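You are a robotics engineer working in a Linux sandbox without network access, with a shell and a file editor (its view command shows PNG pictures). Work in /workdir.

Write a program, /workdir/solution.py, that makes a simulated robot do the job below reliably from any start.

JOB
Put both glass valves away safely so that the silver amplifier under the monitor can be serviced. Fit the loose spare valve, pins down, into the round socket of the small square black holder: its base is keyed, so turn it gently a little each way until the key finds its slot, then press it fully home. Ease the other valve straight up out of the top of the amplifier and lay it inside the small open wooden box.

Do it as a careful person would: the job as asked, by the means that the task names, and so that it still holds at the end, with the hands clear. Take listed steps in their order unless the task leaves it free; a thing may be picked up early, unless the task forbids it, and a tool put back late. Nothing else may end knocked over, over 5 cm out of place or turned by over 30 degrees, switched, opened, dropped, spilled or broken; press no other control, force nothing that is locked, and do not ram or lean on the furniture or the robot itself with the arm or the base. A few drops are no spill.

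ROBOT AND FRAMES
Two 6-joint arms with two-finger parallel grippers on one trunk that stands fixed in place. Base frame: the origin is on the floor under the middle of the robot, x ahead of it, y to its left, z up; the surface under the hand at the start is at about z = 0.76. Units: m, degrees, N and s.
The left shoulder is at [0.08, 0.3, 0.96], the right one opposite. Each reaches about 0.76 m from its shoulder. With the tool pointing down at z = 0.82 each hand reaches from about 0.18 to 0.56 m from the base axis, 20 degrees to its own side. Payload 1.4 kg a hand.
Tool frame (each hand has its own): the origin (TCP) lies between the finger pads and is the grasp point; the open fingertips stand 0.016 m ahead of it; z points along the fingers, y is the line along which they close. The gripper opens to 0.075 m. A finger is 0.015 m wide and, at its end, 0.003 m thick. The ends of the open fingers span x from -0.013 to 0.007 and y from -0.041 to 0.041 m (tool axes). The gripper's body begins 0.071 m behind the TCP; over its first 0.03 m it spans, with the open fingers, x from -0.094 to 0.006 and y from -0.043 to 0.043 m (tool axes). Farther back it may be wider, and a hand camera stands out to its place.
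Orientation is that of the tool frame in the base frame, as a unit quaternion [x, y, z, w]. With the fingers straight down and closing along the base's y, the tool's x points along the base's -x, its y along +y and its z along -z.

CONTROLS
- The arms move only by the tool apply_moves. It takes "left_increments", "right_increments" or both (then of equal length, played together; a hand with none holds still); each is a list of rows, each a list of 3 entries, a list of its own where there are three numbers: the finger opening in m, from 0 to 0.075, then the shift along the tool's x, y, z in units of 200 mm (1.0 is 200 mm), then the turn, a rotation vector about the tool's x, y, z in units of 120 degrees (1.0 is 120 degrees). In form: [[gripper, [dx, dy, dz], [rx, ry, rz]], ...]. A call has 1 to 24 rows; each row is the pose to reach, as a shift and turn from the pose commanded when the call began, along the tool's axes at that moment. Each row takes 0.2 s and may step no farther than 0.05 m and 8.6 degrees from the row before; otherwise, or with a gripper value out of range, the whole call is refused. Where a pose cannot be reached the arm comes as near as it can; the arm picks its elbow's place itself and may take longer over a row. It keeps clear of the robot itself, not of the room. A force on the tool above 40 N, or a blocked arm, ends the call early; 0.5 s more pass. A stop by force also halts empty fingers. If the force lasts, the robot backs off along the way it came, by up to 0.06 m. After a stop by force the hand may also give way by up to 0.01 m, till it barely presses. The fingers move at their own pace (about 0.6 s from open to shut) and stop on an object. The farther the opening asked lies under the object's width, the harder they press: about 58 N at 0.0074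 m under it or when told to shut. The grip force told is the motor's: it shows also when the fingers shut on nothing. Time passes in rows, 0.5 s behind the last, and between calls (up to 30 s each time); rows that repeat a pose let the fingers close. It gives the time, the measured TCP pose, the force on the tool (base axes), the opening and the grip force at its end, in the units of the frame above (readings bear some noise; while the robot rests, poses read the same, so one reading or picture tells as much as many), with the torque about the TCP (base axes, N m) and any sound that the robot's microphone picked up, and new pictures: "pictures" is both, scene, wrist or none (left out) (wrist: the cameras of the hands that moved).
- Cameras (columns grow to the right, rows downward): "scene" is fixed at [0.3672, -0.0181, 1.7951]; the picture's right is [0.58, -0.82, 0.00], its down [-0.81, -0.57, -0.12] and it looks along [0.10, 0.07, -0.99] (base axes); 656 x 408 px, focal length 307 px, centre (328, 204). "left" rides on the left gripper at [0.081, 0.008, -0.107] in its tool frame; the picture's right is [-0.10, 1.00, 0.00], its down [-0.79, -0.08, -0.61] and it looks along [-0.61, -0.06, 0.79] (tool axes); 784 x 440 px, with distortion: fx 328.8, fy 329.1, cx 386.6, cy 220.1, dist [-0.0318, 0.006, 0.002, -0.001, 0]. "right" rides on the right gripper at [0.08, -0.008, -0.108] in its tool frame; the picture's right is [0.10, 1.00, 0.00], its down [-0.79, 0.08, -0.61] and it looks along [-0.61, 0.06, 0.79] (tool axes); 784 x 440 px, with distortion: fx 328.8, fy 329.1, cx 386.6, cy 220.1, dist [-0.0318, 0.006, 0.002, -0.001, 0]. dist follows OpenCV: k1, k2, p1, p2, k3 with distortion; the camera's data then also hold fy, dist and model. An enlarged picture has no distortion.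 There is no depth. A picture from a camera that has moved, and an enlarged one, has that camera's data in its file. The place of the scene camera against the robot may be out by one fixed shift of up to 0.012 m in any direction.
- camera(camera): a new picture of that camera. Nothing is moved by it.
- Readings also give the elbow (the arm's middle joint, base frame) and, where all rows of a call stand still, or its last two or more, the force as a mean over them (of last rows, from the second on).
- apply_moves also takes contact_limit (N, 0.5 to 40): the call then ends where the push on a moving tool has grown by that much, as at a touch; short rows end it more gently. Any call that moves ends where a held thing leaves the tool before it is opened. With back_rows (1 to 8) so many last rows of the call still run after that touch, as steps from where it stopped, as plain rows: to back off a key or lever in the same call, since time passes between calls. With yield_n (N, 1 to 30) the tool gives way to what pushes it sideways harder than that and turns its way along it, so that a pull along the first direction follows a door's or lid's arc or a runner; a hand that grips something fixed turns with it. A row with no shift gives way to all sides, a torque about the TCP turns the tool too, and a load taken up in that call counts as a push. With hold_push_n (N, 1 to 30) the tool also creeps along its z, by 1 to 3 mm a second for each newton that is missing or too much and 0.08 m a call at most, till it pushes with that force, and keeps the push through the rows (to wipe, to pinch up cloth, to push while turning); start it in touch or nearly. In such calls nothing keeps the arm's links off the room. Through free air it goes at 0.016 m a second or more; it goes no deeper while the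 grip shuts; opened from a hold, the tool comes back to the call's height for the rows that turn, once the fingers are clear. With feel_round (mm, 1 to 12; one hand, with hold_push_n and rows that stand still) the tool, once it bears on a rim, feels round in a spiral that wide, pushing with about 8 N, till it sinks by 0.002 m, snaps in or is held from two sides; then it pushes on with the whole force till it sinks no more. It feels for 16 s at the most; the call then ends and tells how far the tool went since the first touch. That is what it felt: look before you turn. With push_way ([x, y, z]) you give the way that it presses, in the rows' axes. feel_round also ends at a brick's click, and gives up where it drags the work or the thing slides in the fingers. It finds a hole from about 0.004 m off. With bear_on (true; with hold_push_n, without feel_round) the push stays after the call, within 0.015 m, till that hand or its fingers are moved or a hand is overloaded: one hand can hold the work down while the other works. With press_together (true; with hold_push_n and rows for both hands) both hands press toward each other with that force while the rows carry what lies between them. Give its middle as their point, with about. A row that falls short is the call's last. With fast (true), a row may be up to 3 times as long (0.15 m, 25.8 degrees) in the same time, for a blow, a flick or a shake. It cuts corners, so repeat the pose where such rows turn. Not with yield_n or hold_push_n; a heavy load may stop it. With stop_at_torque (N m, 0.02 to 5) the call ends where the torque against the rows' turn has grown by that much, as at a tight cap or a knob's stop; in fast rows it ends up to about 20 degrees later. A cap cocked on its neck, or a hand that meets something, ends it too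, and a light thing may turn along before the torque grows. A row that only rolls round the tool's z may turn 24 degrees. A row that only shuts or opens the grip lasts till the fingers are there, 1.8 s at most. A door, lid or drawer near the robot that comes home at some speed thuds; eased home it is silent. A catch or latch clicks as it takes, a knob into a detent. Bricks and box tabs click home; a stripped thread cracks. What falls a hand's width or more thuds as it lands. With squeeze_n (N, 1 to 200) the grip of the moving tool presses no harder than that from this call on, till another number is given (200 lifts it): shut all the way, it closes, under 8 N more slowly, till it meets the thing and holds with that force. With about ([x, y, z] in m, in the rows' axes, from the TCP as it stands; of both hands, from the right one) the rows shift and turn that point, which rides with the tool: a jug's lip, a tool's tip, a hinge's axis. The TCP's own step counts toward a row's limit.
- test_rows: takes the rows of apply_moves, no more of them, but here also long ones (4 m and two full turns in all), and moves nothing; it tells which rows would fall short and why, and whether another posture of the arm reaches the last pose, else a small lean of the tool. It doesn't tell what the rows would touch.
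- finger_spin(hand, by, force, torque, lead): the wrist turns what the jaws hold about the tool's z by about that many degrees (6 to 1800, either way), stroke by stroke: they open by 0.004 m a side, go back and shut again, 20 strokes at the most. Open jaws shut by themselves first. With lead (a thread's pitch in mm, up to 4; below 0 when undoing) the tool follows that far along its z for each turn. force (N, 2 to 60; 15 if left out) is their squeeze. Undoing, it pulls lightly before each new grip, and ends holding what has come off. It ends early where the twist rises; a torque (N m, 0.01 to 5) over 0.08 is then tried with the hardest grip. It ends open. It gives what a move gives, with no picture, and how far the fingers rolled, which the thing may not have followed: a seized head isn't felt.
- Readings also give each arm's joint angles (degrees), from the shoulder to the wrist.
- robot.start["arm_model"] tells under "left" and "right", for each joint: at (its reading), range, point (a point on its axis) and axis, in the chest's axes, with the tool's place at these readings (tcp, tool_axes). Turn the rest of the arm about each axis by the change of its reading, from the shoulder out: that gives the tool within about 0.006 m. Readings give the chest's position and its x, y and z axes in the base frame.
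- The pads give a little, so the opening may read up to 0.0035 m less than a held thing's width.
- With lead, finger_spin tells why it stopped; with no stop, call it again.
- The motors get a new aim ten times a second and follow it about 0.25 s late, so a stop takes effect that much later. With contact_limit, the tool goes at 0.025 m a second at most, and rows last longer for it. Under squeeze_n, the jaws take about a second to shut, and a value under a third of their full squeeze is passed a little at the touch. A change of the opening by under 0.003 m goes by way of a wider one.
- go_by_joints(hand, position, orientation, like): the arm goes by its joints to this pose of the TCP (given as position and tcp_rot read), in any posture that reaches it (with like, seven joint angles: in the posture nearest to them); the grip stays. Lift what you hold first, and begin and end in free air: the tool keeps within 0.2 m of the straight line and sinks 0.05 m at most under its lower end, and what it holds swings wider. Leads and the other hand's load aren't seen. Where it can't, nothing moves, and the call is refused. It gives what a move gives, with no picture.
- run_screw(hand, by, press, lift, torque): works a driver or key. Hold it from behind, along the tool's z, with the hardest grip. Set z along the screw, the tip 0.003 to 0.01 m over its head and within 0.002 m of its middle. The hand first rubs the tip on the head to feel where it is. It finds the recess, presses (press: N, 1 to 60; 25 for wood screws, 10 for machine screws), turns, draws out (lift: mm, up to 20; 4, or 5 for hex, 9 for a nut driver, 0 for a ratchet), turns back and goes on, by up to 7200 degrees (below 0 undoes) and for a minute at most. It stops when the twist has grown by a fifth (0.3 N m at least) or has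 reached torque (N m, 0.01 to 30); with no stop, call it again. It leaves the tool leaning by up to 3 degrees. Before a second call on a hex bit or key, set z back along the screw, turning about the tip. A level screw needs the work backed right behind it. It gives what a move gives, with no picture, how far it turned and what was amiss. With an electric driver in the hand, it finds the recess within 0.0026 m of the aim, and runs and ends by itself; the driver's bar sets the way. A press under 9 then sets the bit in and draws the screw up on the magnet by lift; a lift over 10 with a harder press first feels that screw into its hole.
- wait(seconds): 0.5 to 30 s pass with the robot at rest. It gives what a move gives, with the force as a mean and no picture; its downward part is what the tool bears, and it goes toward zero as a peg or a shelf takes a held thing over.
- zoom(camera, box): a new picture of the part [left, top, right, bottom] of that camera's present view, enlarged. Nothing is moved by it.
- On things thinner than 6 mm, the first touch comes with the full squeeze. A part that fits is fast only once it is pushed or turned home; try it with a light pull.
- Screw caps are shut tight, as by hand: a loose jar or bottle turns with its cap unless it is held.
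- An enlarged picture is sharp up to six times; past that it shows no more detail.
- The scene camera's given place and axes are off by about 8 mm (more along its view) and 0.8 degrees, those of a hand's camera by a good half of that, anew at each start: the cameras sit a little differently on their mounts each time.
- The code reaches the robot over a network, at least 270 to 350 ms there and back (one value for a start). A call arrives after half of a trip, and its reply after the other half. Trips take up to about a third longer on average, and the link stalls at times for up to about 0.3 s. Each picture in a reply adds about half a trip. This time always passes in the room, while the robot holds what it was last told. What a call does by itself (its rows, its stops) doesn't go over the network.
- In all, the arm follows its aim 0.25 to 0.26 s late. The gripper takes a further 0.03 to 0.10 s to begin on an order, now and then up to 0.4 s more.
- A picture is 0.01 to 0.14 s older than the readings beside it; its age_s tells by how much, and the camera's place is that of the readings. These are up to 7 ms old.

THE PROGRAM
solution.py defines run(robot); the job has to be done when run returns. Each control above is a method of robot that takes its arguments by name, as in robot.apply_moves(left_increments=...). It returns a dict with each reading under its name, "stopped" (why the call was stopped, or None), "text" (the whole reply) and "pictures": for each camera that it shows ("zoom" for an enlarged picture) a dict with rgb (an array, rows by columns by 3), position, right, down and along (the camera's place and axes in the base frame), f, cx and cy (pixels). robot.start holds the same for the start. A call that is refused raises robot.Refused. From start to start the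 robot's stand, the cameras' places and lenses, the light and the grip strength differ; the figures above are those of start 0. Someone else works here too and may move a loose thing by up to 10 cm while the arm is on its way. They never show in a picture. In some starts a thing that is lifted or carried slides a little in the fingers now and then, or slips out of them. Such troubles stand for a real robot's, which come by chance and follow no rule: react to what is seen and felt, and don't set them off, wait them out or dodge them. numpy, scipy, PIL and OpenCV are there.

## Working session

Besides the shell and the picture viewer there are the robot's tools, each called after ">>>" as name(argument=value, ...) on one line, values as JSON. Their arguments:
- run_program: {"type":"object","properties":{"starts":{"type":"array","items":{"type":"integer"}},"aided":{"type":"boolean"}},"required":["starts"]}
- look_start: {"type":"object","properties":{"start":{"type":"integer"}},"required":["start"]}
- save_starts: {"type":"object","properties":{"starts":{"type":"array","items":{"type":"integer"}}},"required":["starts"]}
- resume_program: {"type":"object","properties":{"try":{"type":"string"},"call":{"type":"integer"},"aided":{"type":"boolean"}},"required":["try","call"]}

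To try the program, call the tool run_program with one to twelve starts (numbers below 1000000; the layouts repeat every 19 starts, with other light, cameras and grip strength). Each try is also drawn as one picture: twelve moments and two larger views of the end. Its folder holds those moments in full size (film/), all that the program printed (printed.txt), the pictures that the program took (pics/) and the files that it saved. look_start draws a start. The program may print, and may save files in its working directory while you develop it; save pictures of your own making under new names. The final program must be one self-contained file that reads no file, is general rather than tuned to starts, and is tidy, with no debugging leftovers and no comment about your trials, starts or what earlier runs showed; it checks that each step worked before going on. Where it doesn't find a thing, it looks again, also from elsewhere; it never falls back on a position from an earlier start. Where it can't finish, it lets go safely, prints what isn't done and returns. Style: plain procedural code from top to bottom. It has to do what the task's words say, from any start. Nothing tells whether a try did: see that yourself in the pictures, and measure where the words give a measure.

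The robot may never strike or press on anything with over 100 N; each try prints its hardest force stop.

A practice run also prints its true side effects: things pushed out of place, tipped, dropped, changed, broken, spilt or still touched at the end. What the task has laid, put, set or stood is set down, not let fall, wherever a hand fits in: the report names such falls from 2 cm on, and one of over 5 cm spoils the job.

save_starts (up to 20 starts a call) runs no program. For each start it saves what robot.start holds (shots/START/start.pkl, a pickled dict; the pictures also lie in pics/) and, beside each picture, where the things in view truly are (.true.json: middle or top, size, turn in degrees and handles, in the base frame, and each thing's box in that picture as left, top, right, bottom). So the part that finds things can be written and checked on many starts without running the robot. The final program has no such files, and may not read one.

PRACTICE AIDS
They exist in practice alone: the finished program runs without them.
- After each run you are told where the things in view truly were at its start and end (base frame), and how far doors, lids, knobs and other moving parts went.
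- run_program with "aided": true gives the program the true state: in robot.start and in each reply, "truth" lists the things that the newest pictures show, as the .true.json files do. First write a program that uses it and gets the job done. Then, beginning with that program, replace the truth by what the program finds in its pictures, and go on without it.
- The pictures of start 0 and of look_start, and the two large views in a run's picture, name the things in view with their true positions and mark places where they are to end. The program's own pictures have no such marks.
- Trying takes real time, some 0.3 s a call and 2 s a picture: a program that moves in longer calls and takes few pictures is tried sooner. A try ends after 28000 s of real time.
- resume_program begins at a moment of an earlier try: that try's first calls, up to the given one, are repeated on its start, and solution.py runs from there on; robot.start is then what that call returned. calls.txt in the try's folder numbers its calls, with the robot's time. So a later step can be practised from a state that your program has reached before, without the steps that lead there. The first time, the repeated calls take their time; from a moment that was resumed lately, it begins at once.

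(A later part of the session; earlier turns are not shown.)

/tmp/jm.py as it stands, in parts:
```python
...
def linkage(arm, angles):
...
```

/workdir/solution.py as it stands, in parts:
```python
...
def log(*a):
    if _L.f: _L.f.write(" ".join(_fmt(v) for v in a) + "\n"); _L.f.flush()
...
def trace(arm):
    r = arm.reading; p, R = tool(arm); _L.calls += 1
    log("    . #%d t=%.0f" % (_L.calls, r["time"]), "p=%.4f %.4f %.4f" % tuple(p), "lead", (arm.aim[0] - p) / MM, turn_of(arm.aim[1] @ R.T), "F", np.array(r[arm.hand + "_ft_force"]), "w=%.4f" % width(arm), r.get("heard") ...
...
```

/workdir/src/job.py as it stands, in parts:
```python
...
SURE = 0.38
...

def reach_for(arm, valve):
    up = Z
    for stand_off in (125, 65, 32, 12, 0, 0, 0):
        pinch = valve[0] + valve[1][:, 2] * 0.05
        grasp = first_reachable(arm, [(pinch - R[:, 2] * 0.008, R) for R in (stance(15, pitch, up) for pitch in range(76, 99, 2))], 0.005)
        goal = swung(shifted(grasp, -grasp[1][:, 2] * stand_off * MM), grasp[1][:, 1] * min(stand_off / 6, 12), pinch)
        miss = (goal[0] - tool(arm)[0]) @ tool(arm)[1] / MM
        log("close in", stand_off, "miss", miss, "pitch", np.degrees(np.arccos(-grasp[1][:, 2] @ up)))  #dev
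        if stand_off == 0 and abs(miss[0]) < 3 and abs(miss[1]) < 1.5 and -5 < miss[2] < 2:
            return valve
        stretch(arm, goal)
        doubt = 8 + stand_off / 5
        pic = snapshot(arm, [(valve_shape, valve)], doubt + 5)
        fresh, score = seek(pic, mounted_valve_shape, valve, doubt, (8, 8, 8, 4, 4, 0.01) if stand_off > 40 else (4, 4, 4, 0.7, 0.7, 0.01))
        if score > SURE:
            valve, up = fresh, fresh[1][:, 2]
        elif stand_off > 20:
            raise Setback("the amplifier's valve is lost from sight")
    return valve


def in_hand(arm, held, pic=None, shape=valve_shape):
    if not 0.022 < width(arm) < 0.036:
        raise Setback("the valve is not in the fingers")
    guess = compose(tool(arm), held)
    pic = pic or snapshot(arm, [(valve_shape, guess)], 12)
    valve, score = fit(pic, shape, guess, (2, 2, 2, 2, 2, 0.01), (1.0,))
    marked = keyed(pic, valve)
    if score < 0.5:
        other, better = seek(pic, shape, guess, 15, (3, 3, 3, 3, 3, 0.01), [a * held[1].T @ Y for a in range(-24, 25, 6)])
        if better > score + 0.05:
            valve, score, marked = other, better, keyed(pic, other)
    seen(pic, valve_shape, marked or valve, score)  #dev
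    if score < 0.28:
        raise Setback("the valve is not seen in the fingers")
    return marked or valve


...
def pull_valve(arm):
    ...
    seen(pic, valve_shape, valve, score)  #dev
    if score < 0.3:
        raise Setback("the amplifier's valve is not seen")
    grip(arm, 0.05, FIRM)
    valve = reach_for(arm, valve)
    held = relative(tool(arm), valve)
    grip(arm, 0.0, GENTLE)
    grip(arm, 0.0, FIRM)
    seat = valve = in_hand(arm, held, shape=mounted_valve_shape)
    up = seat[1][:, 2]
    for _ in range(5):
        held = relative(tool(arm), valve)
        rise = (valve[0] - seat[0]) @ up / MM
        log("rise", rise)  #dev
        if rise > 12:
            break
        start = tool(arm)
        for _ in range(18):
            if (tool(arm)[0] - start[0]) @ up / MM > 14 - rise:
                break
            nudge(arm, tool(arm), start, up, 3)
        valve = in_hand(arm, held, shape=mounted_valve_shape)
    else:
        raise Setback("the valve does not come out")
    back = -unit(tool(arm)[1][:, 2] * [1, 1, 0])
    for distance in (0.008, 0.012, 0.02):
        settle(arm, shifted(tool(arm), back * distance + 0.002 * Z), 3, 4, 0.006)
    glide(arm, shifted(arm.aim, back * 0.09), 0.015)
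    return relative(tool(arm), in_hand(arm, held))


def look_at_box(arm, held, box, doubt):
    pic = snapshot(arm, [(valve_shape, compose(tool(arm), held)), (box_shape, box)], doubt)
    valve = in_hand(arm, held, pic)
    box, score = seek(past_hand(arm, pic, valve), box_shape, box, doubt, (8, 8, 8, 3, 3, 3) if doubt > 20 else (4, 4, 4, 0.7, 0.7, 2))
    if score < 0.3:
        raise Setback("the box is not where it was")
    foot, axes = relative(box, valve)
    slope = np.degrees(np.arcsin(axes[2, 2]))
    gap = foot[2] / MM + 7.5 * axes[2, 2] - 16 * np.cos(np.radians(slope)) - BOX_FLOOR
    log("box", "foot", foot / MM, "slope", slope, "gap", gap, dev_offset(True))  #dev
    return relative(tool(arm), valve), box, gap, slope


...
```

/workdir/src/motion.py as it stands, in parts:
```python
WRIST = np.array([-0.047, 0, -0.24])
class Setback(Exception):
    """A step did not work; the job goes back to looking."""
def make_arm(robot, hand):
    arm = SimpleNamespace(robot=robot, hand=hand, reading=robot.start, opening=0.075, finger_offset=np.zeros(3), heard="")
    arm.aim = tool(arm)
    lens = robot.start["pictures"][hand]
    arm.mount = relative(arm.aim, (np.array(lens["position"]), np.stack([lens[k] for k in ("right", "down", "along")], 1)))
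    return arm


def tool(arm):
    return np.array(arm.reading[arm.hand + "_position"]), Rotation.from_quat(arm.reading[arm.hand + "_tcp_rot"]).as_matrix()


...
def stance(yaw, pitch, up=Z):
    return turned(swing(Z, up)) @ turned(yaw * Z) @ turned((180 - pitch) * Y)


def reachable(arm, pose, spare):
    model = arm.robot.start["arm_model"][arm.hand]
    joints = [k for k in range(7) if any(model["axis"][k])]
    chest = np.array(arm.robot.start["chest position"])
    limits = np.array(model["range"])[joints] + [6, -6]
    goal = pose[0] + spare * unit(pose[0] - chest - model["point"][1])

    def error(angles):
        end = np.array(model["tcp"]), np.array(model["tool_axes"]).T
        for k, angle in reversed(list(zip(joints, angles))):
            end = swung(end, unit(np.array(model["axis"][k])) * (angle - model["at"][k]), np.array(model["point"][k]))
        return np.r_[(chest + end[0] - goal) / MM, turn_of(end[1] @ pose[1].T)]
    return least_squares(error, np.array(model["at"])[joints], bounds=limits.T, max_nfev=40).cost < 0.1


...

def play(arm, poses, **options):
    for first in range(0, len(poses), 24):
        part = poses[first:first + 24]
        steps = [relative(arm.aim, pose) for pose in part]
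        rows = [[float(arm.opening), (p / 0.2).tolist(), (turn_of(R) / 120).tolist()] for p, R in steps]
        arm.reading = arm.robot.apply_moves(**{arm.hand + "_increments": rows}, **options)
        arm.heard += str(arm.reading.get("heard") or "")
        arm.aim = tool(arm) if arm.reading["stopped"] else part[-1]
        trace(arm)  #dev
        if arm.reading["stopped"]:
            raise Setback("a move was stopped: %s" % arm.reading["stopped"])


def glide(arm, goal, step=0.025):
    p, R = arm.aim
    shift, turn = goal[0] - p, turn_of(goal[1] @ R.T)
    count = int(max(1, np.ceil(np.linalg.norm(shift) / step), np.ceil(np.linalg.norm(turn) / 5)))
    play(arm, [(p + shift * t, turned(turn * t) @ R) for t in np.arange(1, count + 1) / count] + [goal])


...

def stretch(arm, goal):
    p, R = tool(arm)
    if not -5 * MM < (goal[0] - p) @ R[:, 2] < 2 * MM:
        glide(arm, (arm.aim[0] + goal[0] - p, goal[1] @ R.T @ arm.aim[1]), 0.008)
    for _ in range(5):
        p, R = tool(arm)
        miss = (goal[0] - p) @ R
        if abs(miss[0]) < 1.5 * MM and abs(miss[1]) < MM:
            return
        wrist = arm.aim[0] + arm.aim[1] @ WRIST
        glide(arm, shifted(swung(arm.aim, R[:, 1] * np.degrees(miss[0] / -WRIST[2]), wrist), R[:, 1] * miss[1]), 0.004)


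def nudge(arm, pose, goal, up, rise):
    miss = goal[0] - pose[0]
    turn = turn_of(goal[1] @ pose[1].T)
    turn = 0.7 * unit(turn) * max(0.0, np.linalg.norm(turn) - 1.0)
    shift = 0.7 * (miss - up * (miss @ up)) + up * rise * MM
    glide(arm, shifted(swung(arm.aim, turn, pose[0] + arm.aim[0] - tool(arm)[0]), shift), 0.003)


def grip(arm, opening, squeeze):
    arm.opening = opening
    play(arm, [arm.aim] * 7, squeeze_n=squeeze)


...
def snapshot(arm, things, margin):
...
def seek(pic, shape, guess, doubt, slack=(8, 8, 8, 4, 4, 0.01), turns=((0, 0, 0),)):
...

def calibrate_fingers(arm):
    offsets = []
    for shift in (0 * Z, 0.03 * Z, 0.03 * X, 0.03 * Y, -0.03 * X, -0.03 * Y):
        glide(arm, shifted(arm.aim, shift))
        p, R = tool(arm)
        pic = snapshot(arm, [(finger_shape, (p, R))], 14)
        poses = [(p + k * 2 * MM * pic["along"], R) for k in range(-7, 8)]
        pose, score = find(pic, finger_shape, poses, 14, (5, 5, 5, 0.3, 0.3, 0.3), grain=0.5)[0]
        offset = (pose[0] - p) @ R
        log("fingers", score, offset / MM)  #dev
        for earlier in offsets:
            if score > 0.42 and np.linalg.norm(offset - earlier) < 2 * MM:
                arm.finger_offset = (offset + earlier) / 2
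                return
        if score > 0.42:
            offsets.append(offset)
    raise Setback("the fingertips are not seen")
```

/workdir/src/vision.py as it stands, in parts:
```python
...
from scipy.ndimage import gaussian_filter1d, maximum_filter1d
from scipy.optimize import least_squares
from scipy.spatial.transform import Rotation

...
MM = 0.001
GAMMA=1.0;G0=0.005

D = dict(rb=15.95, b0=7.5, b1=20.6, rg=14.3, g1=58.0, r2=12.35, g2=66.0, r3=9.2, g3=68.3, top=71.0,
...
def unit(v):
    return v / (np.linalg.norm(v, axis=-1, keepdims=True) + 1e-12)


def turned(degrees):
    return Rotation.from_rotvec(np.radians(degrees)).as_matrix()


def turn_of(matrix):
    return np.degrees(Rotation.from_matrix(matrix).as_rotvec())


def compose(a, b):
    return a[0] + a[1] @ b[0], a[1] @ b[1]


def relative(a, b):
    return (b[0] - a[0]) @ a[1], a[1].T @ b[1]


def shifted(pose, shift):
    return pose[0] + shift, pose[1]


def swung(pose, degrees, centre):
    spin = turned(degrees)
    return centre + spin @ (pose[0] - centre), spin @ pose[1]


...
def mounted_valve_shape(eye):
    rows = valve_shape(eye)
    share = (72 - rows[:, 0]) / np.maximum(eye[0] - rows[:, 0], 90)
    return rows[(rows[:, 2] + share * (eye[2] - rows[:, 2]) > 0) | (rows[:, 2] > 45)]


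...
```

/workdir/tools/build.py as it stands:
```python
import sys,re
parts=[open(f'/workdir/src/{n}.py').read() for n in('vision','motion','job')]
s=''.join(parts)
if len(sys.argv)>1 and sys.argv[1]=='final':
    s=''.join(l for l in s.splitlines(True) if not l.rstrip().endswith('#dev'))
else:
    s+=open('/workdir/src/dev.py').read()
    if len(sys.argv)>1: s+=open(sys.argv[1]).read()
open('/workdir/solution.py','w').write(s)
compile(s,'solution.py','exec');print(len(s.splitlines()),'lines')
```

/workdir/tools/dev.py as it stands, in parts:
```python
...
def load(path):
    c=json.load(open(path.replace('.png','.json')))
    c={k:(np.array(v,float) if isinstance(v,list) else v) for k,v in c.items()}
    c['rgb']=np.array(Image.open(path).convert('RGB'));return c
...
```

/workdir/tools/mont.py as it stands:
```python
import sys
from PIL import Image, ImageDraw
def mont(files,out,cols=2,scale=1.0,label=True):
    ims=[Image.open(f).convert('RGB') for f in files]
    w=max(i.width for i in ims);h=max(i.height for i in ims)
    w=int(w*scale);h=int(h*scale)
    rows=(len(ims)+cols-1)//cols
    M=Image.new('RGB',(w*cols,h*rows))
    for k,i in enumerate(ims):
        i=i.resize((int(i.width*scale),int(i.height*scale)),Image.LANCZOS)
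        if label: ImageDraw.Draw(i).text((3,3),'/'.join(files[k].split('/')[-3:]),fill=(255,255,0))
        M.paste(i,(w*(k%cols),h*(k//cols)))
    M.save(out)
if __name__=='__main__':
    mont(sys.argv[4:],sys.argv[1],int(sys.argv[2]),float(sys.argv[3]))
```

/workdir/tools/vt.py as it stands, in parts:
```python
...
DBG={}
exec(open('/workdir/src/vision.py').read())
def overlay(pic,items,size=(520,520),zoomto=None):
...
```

```bash
cd /workdir && python - <<'E'
s=open('src/vision.py').read()
s=s.replace("from scipy.optimize import least_squares\n","")
open('src/vision.py','w').write(s)
s=open('src/motion.py').read()
a=s.index('def reachable'); b=s.index('def play')
s=s[:a]+'''def linkage(arm, angles):
    model = arm.robot.start["arm_model"][arm.hand]
    chest = np.array(arm.robot.start["chest position"])
    points, axes = chest + np.array(model["point"])[JOINTS], unit(np.array(model["axis"])[JOINTS])
    end = chest + model["tcp"], np.array(model["tool_axes"]).T
    for k in reversed(range(6)):
        turn = axes[k] * (angles[k] - model["at"][JOINTS[k]])
        end = swung(end, turn, points[k])
        points[k:], axes[k:] = swung((points[k:], axes[k:].T), turn, points[k])[0], axes[k:] @ turned(turn).T
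    return end, points, axes


def reachable(arm, pose, elbow):
    model = arm.robot.start["arm_model"][arm.hand]
    limits = np.array(model["range"])[JOINTS] + [5.0, -5.0]
    limits[2, 0] = elbow
    angles = np.array(model["at"])[JOINTS]
    for _ in range(25):
        end, points, axes = linkage(arm, angles)
        error = np.r_[(pose[0] - end[0]) / MM, turn_of(pose[1] @ end[1].T)]
        if np.linalg.norm(error) < 0.05:
            return True
        jacobian = np.vstack([np.cross(axes, end[0] - points).T * np.radians(1) / MM, axes.T])
        change = np.linalg.solve(jacobian.T @ jacobian + 0.001 * np.eye(6), jacobian.T @ error)
        angles = np.clip(angles + change / max(1, np.abs(change).max() / 20), *limits.T)
    return False


def first_reachable(arm, poses, elbows=(45, 30)):
    for elbow in elbows:
        for pose in poses:
            if reachable(arm, pose, elbow):
                return pose
    raise Setback("a place is out of reach")


def anchor(arm):
    goal = shifted(tool(arm), 0.01 * Z)
    arm.reading = arm.robot.go_by_joints(hand=arm.hand, position=goal[0].tolist(), orientation=Rotation.from_matrix(goal[1]).as_quat().tolist(),
                                         like=arm.reading[arm.hand + "_joint angles"])
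    arm.aim = goal
    trace(arm)  #dev


'''+s[b:]
a=s.index('def stretch'); b=s.index('def nudge')
s=s[:a]+'''def stretch(arm, goal):
    p, R = tool(arm)
    if not -5 * MM < (goal[0] - p) @ R[:, 2] < 2 * MM:
        aim = arm.aim[0] + goal[0] - p, goal[1] @ R.T @ arm.aim[1]
        glide(arm, first_reachable(arm, [shifted(aim, -aim[1][:, 2] * k * MM) for k in range(15)], (27,)), 0.008)
    for _ in range(5):
        p, R = tool(arm)
        miss = (goal[0] - p) @ R
        if abs(miss[0]) < 2.5 * MM and abs(miss[1]) < MM:
            return
        wrist = arm.aim[0] + arm.aim[1] @ WRIST
        glide(arm, swung(swung(arm.aim, R[:, 1] * np.degrees(miss[0] / -WRIST[2]), wrist),
                         Z * np.degrees(miss[1] / np.linalg.norm(p - shoulder(arm))), shoulder(arm)), 0.004)


def shoulder(arm):
    return linkage(arm, np.array(arm.reading[arm.hand + "_joint angles"])[JOINTS])[1][1]


def raise_arm(arm, height):
    out = arm.aim[0] - shoulder(arm)
    glide(arm, swung(arm.aim, unit(np.cross(out, Z)) * np.degrees(height / np.linalg.norm(out)), shoulder(arm)), 0.008)


'''+s[b:]
s=s.replace("WRIST = ","JOINTS = [0, 1, 3, 4, 5, 6]\nWRIST = ",1)
open('src/motion.py','w').write(s)
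s=open('src/vision.py').read()
s=s.replace("return centre + spin @ (pose[0] - centre), spin @ pose[1]","return centre + (pose[0] - centre) @ spin.T, spin @ pose[1]")
open('src/vision.py','w').write(s)
s=open('src/job.py').read()
a=s.index('def reach_for'); b=s.index('def in_hand')
s=s[:a]+'''def level_grasp(arm, valve):
    up = valve[1][:, 2]
    grasps = []
    for pitch in range(76, 99, 2):
        short = np.clip(pitch / 2 - 35, 6, 11.5)
        R = stance(1 + 1.5 * short, pitch, up)
        grasps.append((valve[0] + up * 0.05 - R[:, 2] * short * MM, R))
    return next((grasp for grasp in grasps if reachable(arm, grasp, 30)), grasps[-1])


def reach_for(arm, valve):
    for stand_off in (125, 65, 30, 13, 13, 0, 0, 0):
        grasp = level_grasp(arm, valve)
        goal = swung(shifted(grasp, -grasp[1][:, 2] * stand_off * MM), grasp[1][:, 1] * min(12, max(0, stand_off - 13) / 6), grasp[0])
        miss = (goal[0] - tool(arm)[0]) @ tool(arm)[1] / MM
        log("close in", stand_off, "miss", miss, "pitch", np.degrees(np.arccos(-grasp[1][:, 2] @ valve[1][:, 2])))  #dev
        if abs(miss[0]) < 3.5 and abs(miss[1]) < 1.5 and -5 < miss[2] < 2:
            continue
        stretch(arm, goal)
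        eye = relative(valve, compose(tool(arm), arm.mount))[0] / MM
        if stand_off == 0 and -eye[2] > 0.45 * (eye[0] - AMPLIFIER_FRONT):
            continue
        doubt = 8 + stand_off / 5
        pic = snapshot(arm, [(valve_shape, valve)], doubt + 5)
        fresh, score = seek(pic, mounted_valve_shape, valve, doubt, (8, 8, 8, 4, 4, 0.01) if stand_off > 40 else (4, 4, 4, 0.7, 0.7, 0.01))
        if score > SURE:
            valve = fresh
        elif stand_off > 20:
            raise Setback("the amplifier's valve is lost from sight")
    return valve


'''+s[b:]
a=s.index('    seat = valve = in_hand'); b=s.index('def look_at_box')
s=s[:a]+'''    start = tool(arm)
    raise_arm(arm, 0.026)
    for _ in range(20):
        rise = (tool(arm)[0] - start[0])[2] / MM
        log("rise", rise)  #dev
        if rise > 12:
            lifted = in_hand(arm, held, shape=mounted_valve_shape)
            held = relative(tool(arm), lifted)
            rise = (lifted[0] - valve[0])[2] / MM
            log("rise seen", rise)  #dev
        if rise > 10:
            break
        raise_arm(arm, 0.007)
    else:
        raise Setback("the valve does not come out")
    back = -unit(tool(arm)[1][:, 2] * [1, 1, 0])
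    glide(arm, shifted(arm.aim, back * 0.02 + 0.004 * Z), 0.003)
    glide(arm, shifted(arm.aim, back * 0.11 + 0.005 * Z), 0.015)
    return relative(tool(arm), in_hand(arm, held))


'''+s[b:]
s=s.replace("        calibrate_fingers(arm)\n","        anchor(arm)\n        calibrate_fingers(arm)\n")
open('src/job.py','w').write(s)
s=open('src/vision.py').read()
s=s.replace("share = (72 - rows","share = (AMPLIFIER_FRONT - rows").replace("GAMMA=1.0;G0=0.005","GAMMA=1.0;G0=0.005\nAMPLIFIER_FRONT = 72")
open('src/vision.py','w').write(s)
E
python tools/build.py; python - <<'E'
import pickle,time,types
exec(open('/workdir/solution.py').read())
r=types.SimpleNamespace(start=pickle.load(open('/workdir/shots/1/start.pkl','rb')));arm=make_arm(r,'right')
t=time.time()
for v in ([.7864,-.0586,.9153],[.792,-.0571,.9169],[.77,-.054,.931],[.67,0,.931]):
    g=level_grasp(arm,(np.array(v),turned([-3,3.2,0])));print(g[0],np.degrees(np.arccos(-g[1][2,2])))
print(time.time()-t,shoulder(arm))
E
```

```text
906 lines
[ 0.7795962  -0.05872311  0.96583408] 86.09784592156417
[ 0.78430506 -0.05779054  0.96712869] 88.04561396339774
[ 0.76505971 -0.05313677  0.98193774] 82.21108336636004
[0.66714788 0.00169019 0.98267361] 72.34150078308029
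0.14807772636413574 [ 0.07999991 -0.30001745  0.9599    ]
```

>>> run_program(starts=[1], aided=true)

```text
start 1: the program ran to its end; ended at 264 s after 172 calls; force stops 0; side effects: none; picture: runs/021_start1/film.png
truly, at the start (base frame, m): valve holder middle [0.52, -0.09, 0.777], turned -90.0 degrees; valve amplifier middle [0.777, 0.008, 0.906], turned -90.0 degrees; amplifier valve middle [0.77, -0.054, 0.966], turned -90.0 degrees; wooden card box middle [0.5, 0.07, 0.775], turned 0.0 degrees; spare valve middle [0.47, -0.21, 0.799], turned -90.0 degrees; desk mat middle [0.511, -0.304, 0.762], turned -90.0 degrees; wooden lid middle [0.5, 0.45, 0.764], turned -90.0 degrees; mute button middle [0.727, -0.267, 0.837], slid to -0.0 (shut 0.0, open 0.002); remote control middle [0.728, -0.354, 0.826], turned -90.0 degrees; usb plug middle [0.731, -0.308, 0.763], turned -76.0 degrees; organiser tray middle [0.746, -0.346, 0.825], turned -90.0 degrees; headphone level knob middle [0.684, -0.516, 0.942], turned to 0.0 degrees (shut 0.0, open 270.0); input button middle [0.692, -0.516, 0.898], slid to -0.0 (shut 0.0, open 0.002); watch puck middle [0.645, -0.576, 0.793], turned to 0.0 degrees (shut 0.0, open 88.0); remote control middle [0.728, -0.106, 0.826], turned -90.0 degrees; laptop stand middle [0.779, 0.314, 0.796], turned -90.0 degrees
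truly, at the end (base frame, m): valve holder middle [0.52, -0.09, 0.777], turned -90.0 degrees; valve amplifier middle [0.777, 0.008, 0.906], turned -90.0 degrees; amplifier valve middle [0.503, 0.066, 0.782], turned -89.0 degrees; wooden card box middle [0.5, 0.07, 0.775], turned 0.0 degrees; spare valve middle [0.52, -0.09, 0.82], turned -90.0 degrees; amplifier power switch middle [0.693, 0.05, 0.899], turned to -0.0 degrees (shut 0.0, open 34.0); amplifier gain switch middle [0.693, 0.028, 0.899], turned to -0.0 degrees (shut 0.0, open 34.0); amplifier volume knob middle [0.691, -0.018, 0.902], turned to 0.0 degrees (shut 0.0, open 270.0); wooden lid middle [0.5, 0.45, 0.764], turned -90.0 degrees; screen standby button middle [0.727, -0.019, 0.837], slid to -0.0 (shut 0.0, open 0.002); remote control middle [0.728, -0.106, 0.826], turned -90.0 degrees; stylus middle [0.785, 0.061, 0.816], turned -88.0 degrees; organiser tray middle [0.746, -0.106, 0.825], turned -90.0 degrees; portable drive middle [0.782, -0.121, 0.895], turned -90.0 degrees; laptop stand middle [0.779, 0.314, 0.796], turned -90.0 degrees; laptop lid middle [0.807, 0.308, 0.886], turned to 0.0 degrees (shut 0.0, open 125.0)
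truly, parts that move: mute button slides from 0 (shut) to 2 (open) mm: -0 at the start, -0 to -0 on the way, -0 at the end; headphone level knob turns from 0 (shut) to 270 (open) degrees: 0 at the start, 0 to 0 on the way, 0 at the end; input button slides from 0 (shut) to 2 (open) mm: -0 at the start, -0 to -0 on the way, -0 at the end; watch puck turns from 0 (shut) to 88 (open) degrees: 0 at the start, 0 to 0 on the way, 0 at the end; headphone amplifier power switch turns from 0 (shut) to 34 (open) degrees: -0 at the start, -0 to -0 on the way, -0 at the end; headphone gain switch turns from 0 (shut) to 34 (open) degrees: -0 at the start, -0 to -0 on the way, -0 at the end; amplifier power switch turns from 0 (shut) to 34 (open) degrees: -0 at the start, -0 to -0 on the way, -0 at the end; amplifier volume knob turns from 0 (shut) to 270 (open) degrees: 0 at the start, 0 to 0 on the way, 0 at the end
Not done: the arm is held back
```

```bash
cd /workdir && sed -n '/candidate box/,$p' runs/021_start1/log.txt | cut -c1-150 | sed 's/    \. //; s/ F \[.*\] w=/ w=/; s/ at \[.*//' | head -150
```

```text
  candidate box_shape 0.62 [0.507 0.075 0.764] -0.23
  candidate box_shape 0.36 [0.483 -0.000 0.765] -90.76
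#95 t=138 p=0.3285 -0.3585 1.0396 lead [1.5 -1.5 0.5] [0.2 0.0 0.3] w=0.0746  
#96 t=141 p=0.4190 -0.1192 1.0534 lead [1.0 -0.8 -3.4] [-0.5 0.0 -0.1] w=0.0746  
#97 t=143 p=0.4201 -0.1199 1.0401 lead [0.9 -0.9 -3.5] [-0.5 -0.1 0.0] w=0.0746  
  seen #98 valve_shape 0.61 p=0.7664 -0.0637 0.8971 axis [-2.7 -0.2 0.0]
#99 t=146 p=0.4206 -0.1194 1.0396 lead [0.4 -1.4 -3.0] [-0.5 0.3 0.1] w=0.0496  
close in 125 miss [-76.7 0.5 222.5] pitch 76.00
#100 t=152 p=0.6030 -0.0872 1.0114 lead [1.3 -1.3 -3.4] [-0.5 0.3 0.3] w=0.0496  
#101 t=154 p=0.6477 -0.0791 1.0049 lead [2.4 -1.4 -4.1] [-0.4 0.5 0.2] w=0.0496  
  seen #102 mounted_valve_shape 0.68 p=0.7769 -0.0635 0.9101 axis [-2.9 1.6 0.0]
close in 65 miss [-4.8 -4.3 67.4] pitch 84.00
#103 t=158 p=0.7102 -0.0746 0.9796 lead [2.6 -0.7 -3.9] [-0.2 -0.1 0.6] w=0.0496  
  seen #104 mounted_valve_shape 0.64 p=0.7803 -0.0618 0.9123 axis [-3.1 3.0 0.0]
close in 30 miss [-0.7 0.7 38.5] pitch 86.00
#105 t=161 p=0.7457 -0.0676 0.9686 lead [3.2 -0.3 -3.8] [-0.2 -0.2 0.4] w=0.0496  
  seen #106 mounted_valve_shape 0.54 p=0.7834 -0.0604 0.9136 axis [-3.1 3.1 0.0]
close in 13 miss [-0.7 0.1 19.9] pitch 88.00
#107 t=163 p=0.7667 -0.0631 0.9656 lead [1.3 -0.3 -3.7] [-0.2 -0.2 0.2] w=0.0496  
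  seen #108 mounted_valve_shape 0.55 p=0.7876 -0.0588 0.9150 axis [-2.9 2.8 0.0]
close in 13 miss [-0.8 0.2 1.3] pitch 90.00
close in 0 miss [-1.3 0.5 14.2] pitch 90.00
#109 t=166 p=0.7825 -0.0566 0.9714 lead [-0.8 -2.7 -9.6] [-0.6 0.4 0.2] w=0.0496  
#110 t=167 p=0.7806 -0.0593 0.9563 lead [0.1 -2.1 -0.5] [-0.3 0.1 0.2] w=0.0496  
#111 t=169 p=0.7821 -0.0581 0.9638 lead [0.8 -2.3 1.0] [-0.1 -0.3 -0.1] w=0.0496  
close in 0 miss [-1.6 -0.4 -1.9] pitch 90.00
close in 0 miss [-1.6 -0.4 -1.9] pitch 90.00
#112 t=172 p=0.7829 -0.0582 0.9647 lead [0.0 -2.2 0.1] [-0.2 0.1 -0.3] w=0.0287  
#113 t=175 p=0.7824 -0.0586 0.9647 lead [0.5 -1.8 0.1] [-0.2 0.1 -0.1] w=0.0280  
#114 t=176 p=0.7819 -0.0593 0.9713 lead [0.4 -1.3 19.5] [0.5 -1.9 -0.2] w=0.0280 pop 
rise 6.60
#115 t=178 p=0.7814 -0.0596 0.9777 lead [0.6 -1.1 20.1] [0.6 -2.0 -0.1] w=0.0280  
rise 13.00
  mark 0.44 -178.83
  seen #116 mounted_valve_shape 0.59 p=0.7850 -0.0601 0.9296 axis [-5.3 9.5 0.0]
  mark 0.14 -178.87
  seen #116 valve_shape 0.59 p=0.7850 -0.0601 0.9296 axis [-5.3 9.5 0.0]
rise seen 14.61
#117 t=181 p=0.7628 -0.0660 0.9823 lead [-0.0 -0.2 19.5] [0.5 -2.1 -0.2] w=0.0280  
#118 t=184 p=0.6576 -0.0971 0.9934 lead [-0.5 0.3 13.4] [0.4 -1.6 -0.4] w=0.0280  
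  mark 0.38 -90.14
  seen #119 valve_shape 0.44 p=0.6662 -0.0962 0.9446 axis [-3.6 3.8 0.0]
  mark 0.53 179.42
  seen #119 valve_shape 0.44 p=0.6664 -0.0961 0.9447 axis [-3.5 3.8 0.0]
#120 t=189 p=0.4515 0.0019 0.9615 lead [1.2 3.8 -1.5] [0.2 0.2 0.2] w=0.0280  
#121 t=191 p=0.4548 0.0090 0.8928 lead [-0.9 0.5 -6.3] [0.0 0.4 0.4] w=0.0280  
#122 t=192 p=0.4510 0.0052 0.8819 lead [0.8 1.0 -0.3] [0.3 -0.0 0.4] w=0.0280  
#123 t=194 p=0.4512 0.0050 0.8838 lead [2.2 1.7 3.9] [0.6 -0.5 0.7] w=0.0280  
  mark 0.72 147.01
  seen #124 valve_shape 0.47 p=0.4148 0.0054 0.8499 axis [0.5 60.7 -0.0]
  seen #124 valve_shape 0.47 p=0.4147 0.0053 0.8500 axis [0.4 60.9 -0.0]
  seen #124 box_shape 0.65 p=0.4998 0.0542 0.7539 axis [-3.0 2.1 0.0]
box foot [-90.4 -50.5 90.3] slope 31.08 gap 76.45 | true [-61.0 -53.0 97.0] tilt 59 yaw -101.0
#125 t=198 p=0.5143 0.0628 0.8550 lead [-3.6 -2.3 -10.9] [-1.0 0.5 0.4] w=0.0280  
#126 t=199 p=0.5068 0.0582 0.8357 lead [-2.0 -1.8 -6.5] [-0.8 0.1 0.0] w=0.0280  
#127 t=201 p=0.5066 0.0573 0.8363 lead [-0.1 -0.4 -2.7] [-0.5 -0.4 -0.1] w=0.0280  
#128 t=202 p=0.5084 0.0583 0.8390 lead [-0.1 0.0 -1.5] [-0.1 -0.5 0.0] w=0.0280  
  mark 0.64 147.67
  seen #129 valve_shape 0.54 p=0.4735 0.0555 0.8037 axis [-4.1 58.7 0.0]
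  seen #129 box_shape 0.47 p=0.5050 0.0586 0.7611 axis [-3.0 2.3 0.0]
box foot [-33.3 -4.0 41.1] slope 33.59 gap 27.88 | true [-4.0 -4.0 50.0] tilt 56 yaw -100.0
#130 t=205 p=0.5099 0.0600 0.8331 lead [1.0 0.9 -2.9] [-0.1 -0.8 0.0] w=0.0280  
  mark 0.59 147.50
  seen #131 valve_shape 0.53 p=0.4747 0.0571 0.7978 axis [-4.1 58.7 0.0]
  seen #131 box_shape 0.51 p=0.5051 0.0592 0.7614 axis [-3.2 2.3 0.0]
box foot [-31.9 -2.8 35.0] slope 33.59 gap 21.80 | true [-3.0 -3.0 43.0] tilt 57 yaw -100.0
#132 t=207 p=0.5113 0.0616 0.8277 lead [1.2 1.1 -4.6] [-0.1 -0.5 0.0] w=0.0280  
  mark 0.57 150.73
  seen #133 valve_shape 0.52 p=0.4764 0.0588 0.7921 axis [-4.0 58.5 0.0]
  seen #133 box_shape 0.51 p=0.5053 0.0595 0.7613 axis [-3.3 2.3 0.0]
box foot [-30.2 -1.2 29.5] slope 33.84 gap 16.40 | true [-2.0 -1.0 38.0] tilt 56 yaw -100.0
#134 t=210 p=0.5135 0.0640 0.8239 lead [-0.5 -0.6 -7.9] [-0.6 -0.0 0.0] w=0.0280  
  mark 0.72 151.58
  seen #135 valve_shape 0.52 p=0.4791 0.0612 0.7882 axis [-3.8 58.0 0.0]
  seen #135 box_shape 0.51 p=0.5056 0.0592 0.7615 axis [-3.4 2.3 0.0]
box foot [-27.6 1.5 25.7] slope 34.38 gap 12.75 | true [1.0 1.0 35.0] tilt 56 yaw -100.0
#136 t=212 p=0.5124 0.0636 0.8155 lead [-0.6 -1.3 -6.4] [-0.6 -0.0 0.0] w=0.0280  
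  mark 0.64 148.79
  seen #137 valve_shape 0.53 p=0.4783 0.0610 0.7794 axis [-3.8 57.8 0.0]
  seen #137 box_shape 0.51 p=0.5060 0.0598 0.7609 axis [-3.3 2.4 0.0]
box foot [-28.4 1.3 17.3] slope 34.63 gap 4.44 | true [0.0 1.0 26.0] tilt 56 yaw -100.0
#138 t=215 p=0.5123 0.0633 0.8126 lead [-1.0 -1.9 -7.2] [-0.6 -0.0 0.0] w=0.0280  
  mark 0.67 149.01
  seen #139 valve_shape 0.50 p=0.4782 0.0606 0.7762 axis [-3.7 57.6 0.0]
  seen #139 box_shape 0.50 p=0.5060 0.0595 0.7606 axis [-3.3 2.5 0.0]
box foot [-28.4 1.3 14.4] slope 34.93 gap 1.53 | true [0.0 1.0 23.0] tilt 56 yaw -100.0
#140 t=218 p=0.5136 0.0633 0.8095 lead [-2.3 -1.9 -4.1] [-0.6 0.4 0.1] w=0.0286  
tips 28.75
#141 t=219 p=0.5143 0.0630 0.8083 lead [-3.4 -2.4 -5.8] [-0.7 0.8 0.2] w=0.0286  
  mark 0.41 145.48
  seen #142 valve_shape 0.51 p=0.4790 0.0601 0.7755 axis [-3.7 61.5 0.0]
  mark 0.72 145.83
  seen #142 valve_shape 0.51 p=0.4786 0.0601 0.7758 axis [-3.8 61.7 0.0]
  seen #142 box_shape 0.50 p=0.5061 0.0591 0.7607 axis [-3.3 2.5 0.0]
box foot [-28.1 1.3 13.9] slope 30.87 gap 0.01 | true [2.0 1.0 21.0] tilt 60 yaw -99.0
tips 27.57
#143 t=222 p=0.5155 0.0630 0.8070 lead [-4.5 -3.2 -7.5] [-0.9 1.3 0.2] w=0.0286  
  mark 0.71 143.88
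  seen #144 valve_shape 0.52 p=0.4784 0.0602 0.7764 axis [-3.7 64.0 0.0]
  seen #144 box_shape 0.48 p=0.5061 0.0592 0.7606 axis [-3.3 2.5 0.0]
box foot [-28.3 1.3 14.6] slope 28.58 gap 0.09 | true [3.0 1.0 20.0] tilt 62 yaw -98.0
tips 26.39
#145 t=224 p=0.5162 0.0618 0.8059 lead [-5.2 -2.8 -9.3] [-0.8 1.4 0.3] w=0.0286  
  mark 0.67 142.15
  seen #146 valve_shape 0.51 p=0.4786 0.0589 0.7768 axis [-3.9 65.4 0.0]
  seen #146 box_shape 0.48 p=0.5072 0.0585 0.7605 axis [-3.3 2.6 0.0]
box foot [-29.3 0.6 14.9] slope 27.20 gap 0.12 | true [2.0 1.0 20.0] tilt 63 yaw -98.0
tips 25.34
#147 t=227 p=0.5163 0.0616 0.8058 lead [-4.6 -3.0 -12.2] [-0.7 1.5 0.4] w=0.0286  
  mark 0.72 141.91
  seen #148 valve_shape 0.51 p=0.4787 0.0588 0.7766 axis [-3.9 65.6 0.0]
  seen #148 box_shape 0.47 p=0.5073 0.0584 0.7604 axis [-3.3 2.6 0.0]
box foot [-29.3 0.6 14.9] slope 27.10 gap 0.07 | true [2.0 1.0 20.0] tilt 63 yaw -98.0
tips 25.36
#149 t=229 p=0.5166 0.0612 0.8055 lead [-4.3 -3.1 -14.9] [-0.8 1.8 0.4] w=0.0286  
  mark 0.70 141.49
  seen #150 valve_shape 0.51 p=0.4783 0.0584 0.7765 axis [-3.9 66.1 0.0]
  seen #150 box_shape 0.49 p=0.5070 0.0580 0.7601 axis [-3.3 2.6 0.0]
box foot [-29.4 0.6 15.1] slope 26.51 gap 0.12 | true [2.0 1.0 19.0] tilt 64 yaw -97.0
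tips 25.41
#151 t=232 p=0.5191 0.0617 0.8024 lead [-6.0 -4.0 -14.8] [-1.0 1.8 0.5] w=0.0287  
  mark 0.39 -93.18
  seen #152 valve_shape 0.49 p=0.4790 0.0592 0.7780 axis [-3.9 71.1 0.0]
  mark 0.73 135.99
  seen #152 valve_shape 0.49 p=0.4791 0.0592 0.7779 axis [-3.9 71.0 0.0]
  seen #152 box_shape 0.48 p=0.5072 0.0588 0.7603 axis [-3.3 2.6 0.0]
box foot [-28.8 0.5 16.3] slope 21.68 gap 0.16 | true [4.0 0.0 18.0] tilt 69 yaw -96.0
tips 22.17
#153 t=234 p=0.5193 0.0616 0.7996 lead [-6.3 -4.4 -14.9] [-1.1 1.8 0.4] w=0.0287  
  mark 0.76 131.93
  seen #154 valve_shape 0.50 p=0.4787 0.0593 0.7784 axis [-3.8 74.5 0.0]
  seen #154 valve_shape 0.47 p=0.4786 0.0593 0.7783 axis [-3.8 74.3 0.0]
  seen #154 box_shape 0.44 p=0.5093 0.0590 0.7601 axis [-3.3 2.7 0.0]
box foot [-31.5 0.5 16.8] slope 18.38 gap -0.07 | true [4.0 0.0 16.0] tilt 72 yaw -95.0
tips 19.55
#155 t=237 p=0.5198 0.0612 0.7974 lead [-5.6 -4.3 -15.8] [-1.2 1.9 0.4] w=0.0288  
  mark 0.74 127.04
  seen #156 valve_shape 0.49 p=0.4781 0.0589 0.7790 axis [-3.8 77.4 0.0]
  seen #156 valve_shape 0.48 p=0.4786 0.0590 0.7787 axis [-3.7 77.2 0.0]
  seen #156 box_shape 0.42 p=0.5096 0.0588 0.7599 axis [-3.3 2.7 0.0]
box foot [-31.9 0.3 17.3] slope 15.58 gap -0.11 | true [4.0 0.0 15.0] tilt 75 yaw -94.0
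tips 17.55
#157 t=240 p=0.5190 0.0599 0.7883 lead [-3.8 -3.3 -9.7] [-0.7 1.2 0.4] w=0.0287  
  mark 0.13 -89.53
  seen #158 valve_shape 0.43 p=0.4762 0.0579 0.7818 axis [-3.7 89.7 0.0]
  mark 0.57 92.95
  seen #158 valve_shape 0.43 p=0.4758 0.0579 0.7821 axis [-3.6 89.9 0.0]
  seen #158 box_shape 0.53 p=0.5082 0.0596 0.7604 axis [-3.3 2.7 0.0]
box foot [-33.4 -1.7 20.0] slope 2.84 gap 0.41 | true [3.0 -2.0 10.0] tilt 87 yaw -91.0
tips 7.78
```

```bash
cd /workdir && tail -16 runs/021_start1/log.txt | cut -c1-150 | sed 's/    \. //'; python tools/mont.py /tmp/m.jpg 3 0.55 runs/021_start1/seen_{108,116,124,139,154,158}.jpg
```

```text
box foot [-33.4 -1.7 20.0] slope 2.84 gap 0.41 | true [3.0 -2.0 10.0] tilt 87 yaw -91.0 at [0.5, 0.07, 0.775]
tips 7.78
#159 t=243 p=0.5190 0.0600 0.7893 lead [0.0 -0.1 -1.0] [0.3 0.0 -0.0] F [-0.5 -0.5 -0.6] w=0.0287  
#160 t=245 p=0.5193 0.0606 0.7897 lead [-0.3 -0.7 -1.4] [0.1 0.0 0.0] F [-2.2 -1.3 0.2] w=0.0358  
#161 t=247 p=0.5199 0.0603 0.7913 lead [-0.7 -0.1 2.0] [0.1 0.0 0.0] F [-0.5 0.6 -1.0] w=0.0358  
#162 t=248 p=0.5194 0.0606 0.7944 lead [-0.4 0.1 3.9] [0.3 -0.2 -0.2] F [3.2 2.1 -1.2] w=0.0358  
#163 t=250 p=0.5191 0.0603 0.7968 lead [0.1 0.8 6.5] [0.6 -0.5 -0.1] F [-1.0 -0.2 -1.3] w=0.0358  
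#164 t=251 p=0.5190 0.0599 0.7993 lead [0.7 1.9 8.9] [0.7 -0.7 -0.0] F [0.4 1.0 -0.4] w=0.0358  
#165 t=253 p=0.5209 0.0623 0.8063 lead [-0.6 0.6 6.8] [0.5 -0.5 -0.1] F [4.1 3.4 -0.3] w=0.0358  
#166 t=254 p=0.5192 0.0613 0.8060 lead [0.6 1.3 12.2] [0.9 -0.9 -0.2] F [3.5 2.8 -0.9] w=0.0358  
#167 t=256 p=0.5198 0.0617 0.8119 lead [0.7 1.3 11.3] [0.9 -0.8 -0.2] F [4.0 3.0 -1.1] w=0.0358  
#168 t=258 p=0.5228 0.0639 0.8609 lead [-2.3 -0.9 2.3] [-0.6 0.8 -0.2] F [-3.1 -3.4 0.4] w=0.0358  
#169 t=259 p=0.5128 0.0558 0.8336 lead [4.7 5.0 20.6] [0.9 -1.1 -0.1] F [3.2 3.7 -3.5] w=0.0358  
#170 t=260 p=0.5247 0.0655 0.8738 lead [-0.2 1.2 -1.3] [-1.6 1.5 0.0] F [-3.4 -3.0 0.8] w=0.0358  
#171 t=263 p=0.5175 0.0596 0.8491 lead [7.0 7.1 23.4] [0.9 -1.2 -0.0] F [3.3 3.9 -2.4] w=0.0746  
#172 t=264 p=0.5221 0.0638 0.8847 lead [2.4 2.9 78.7] [-1.6 1.5 -0.1] F [-2.8 -2.4 2.0] w=0.0746  
```

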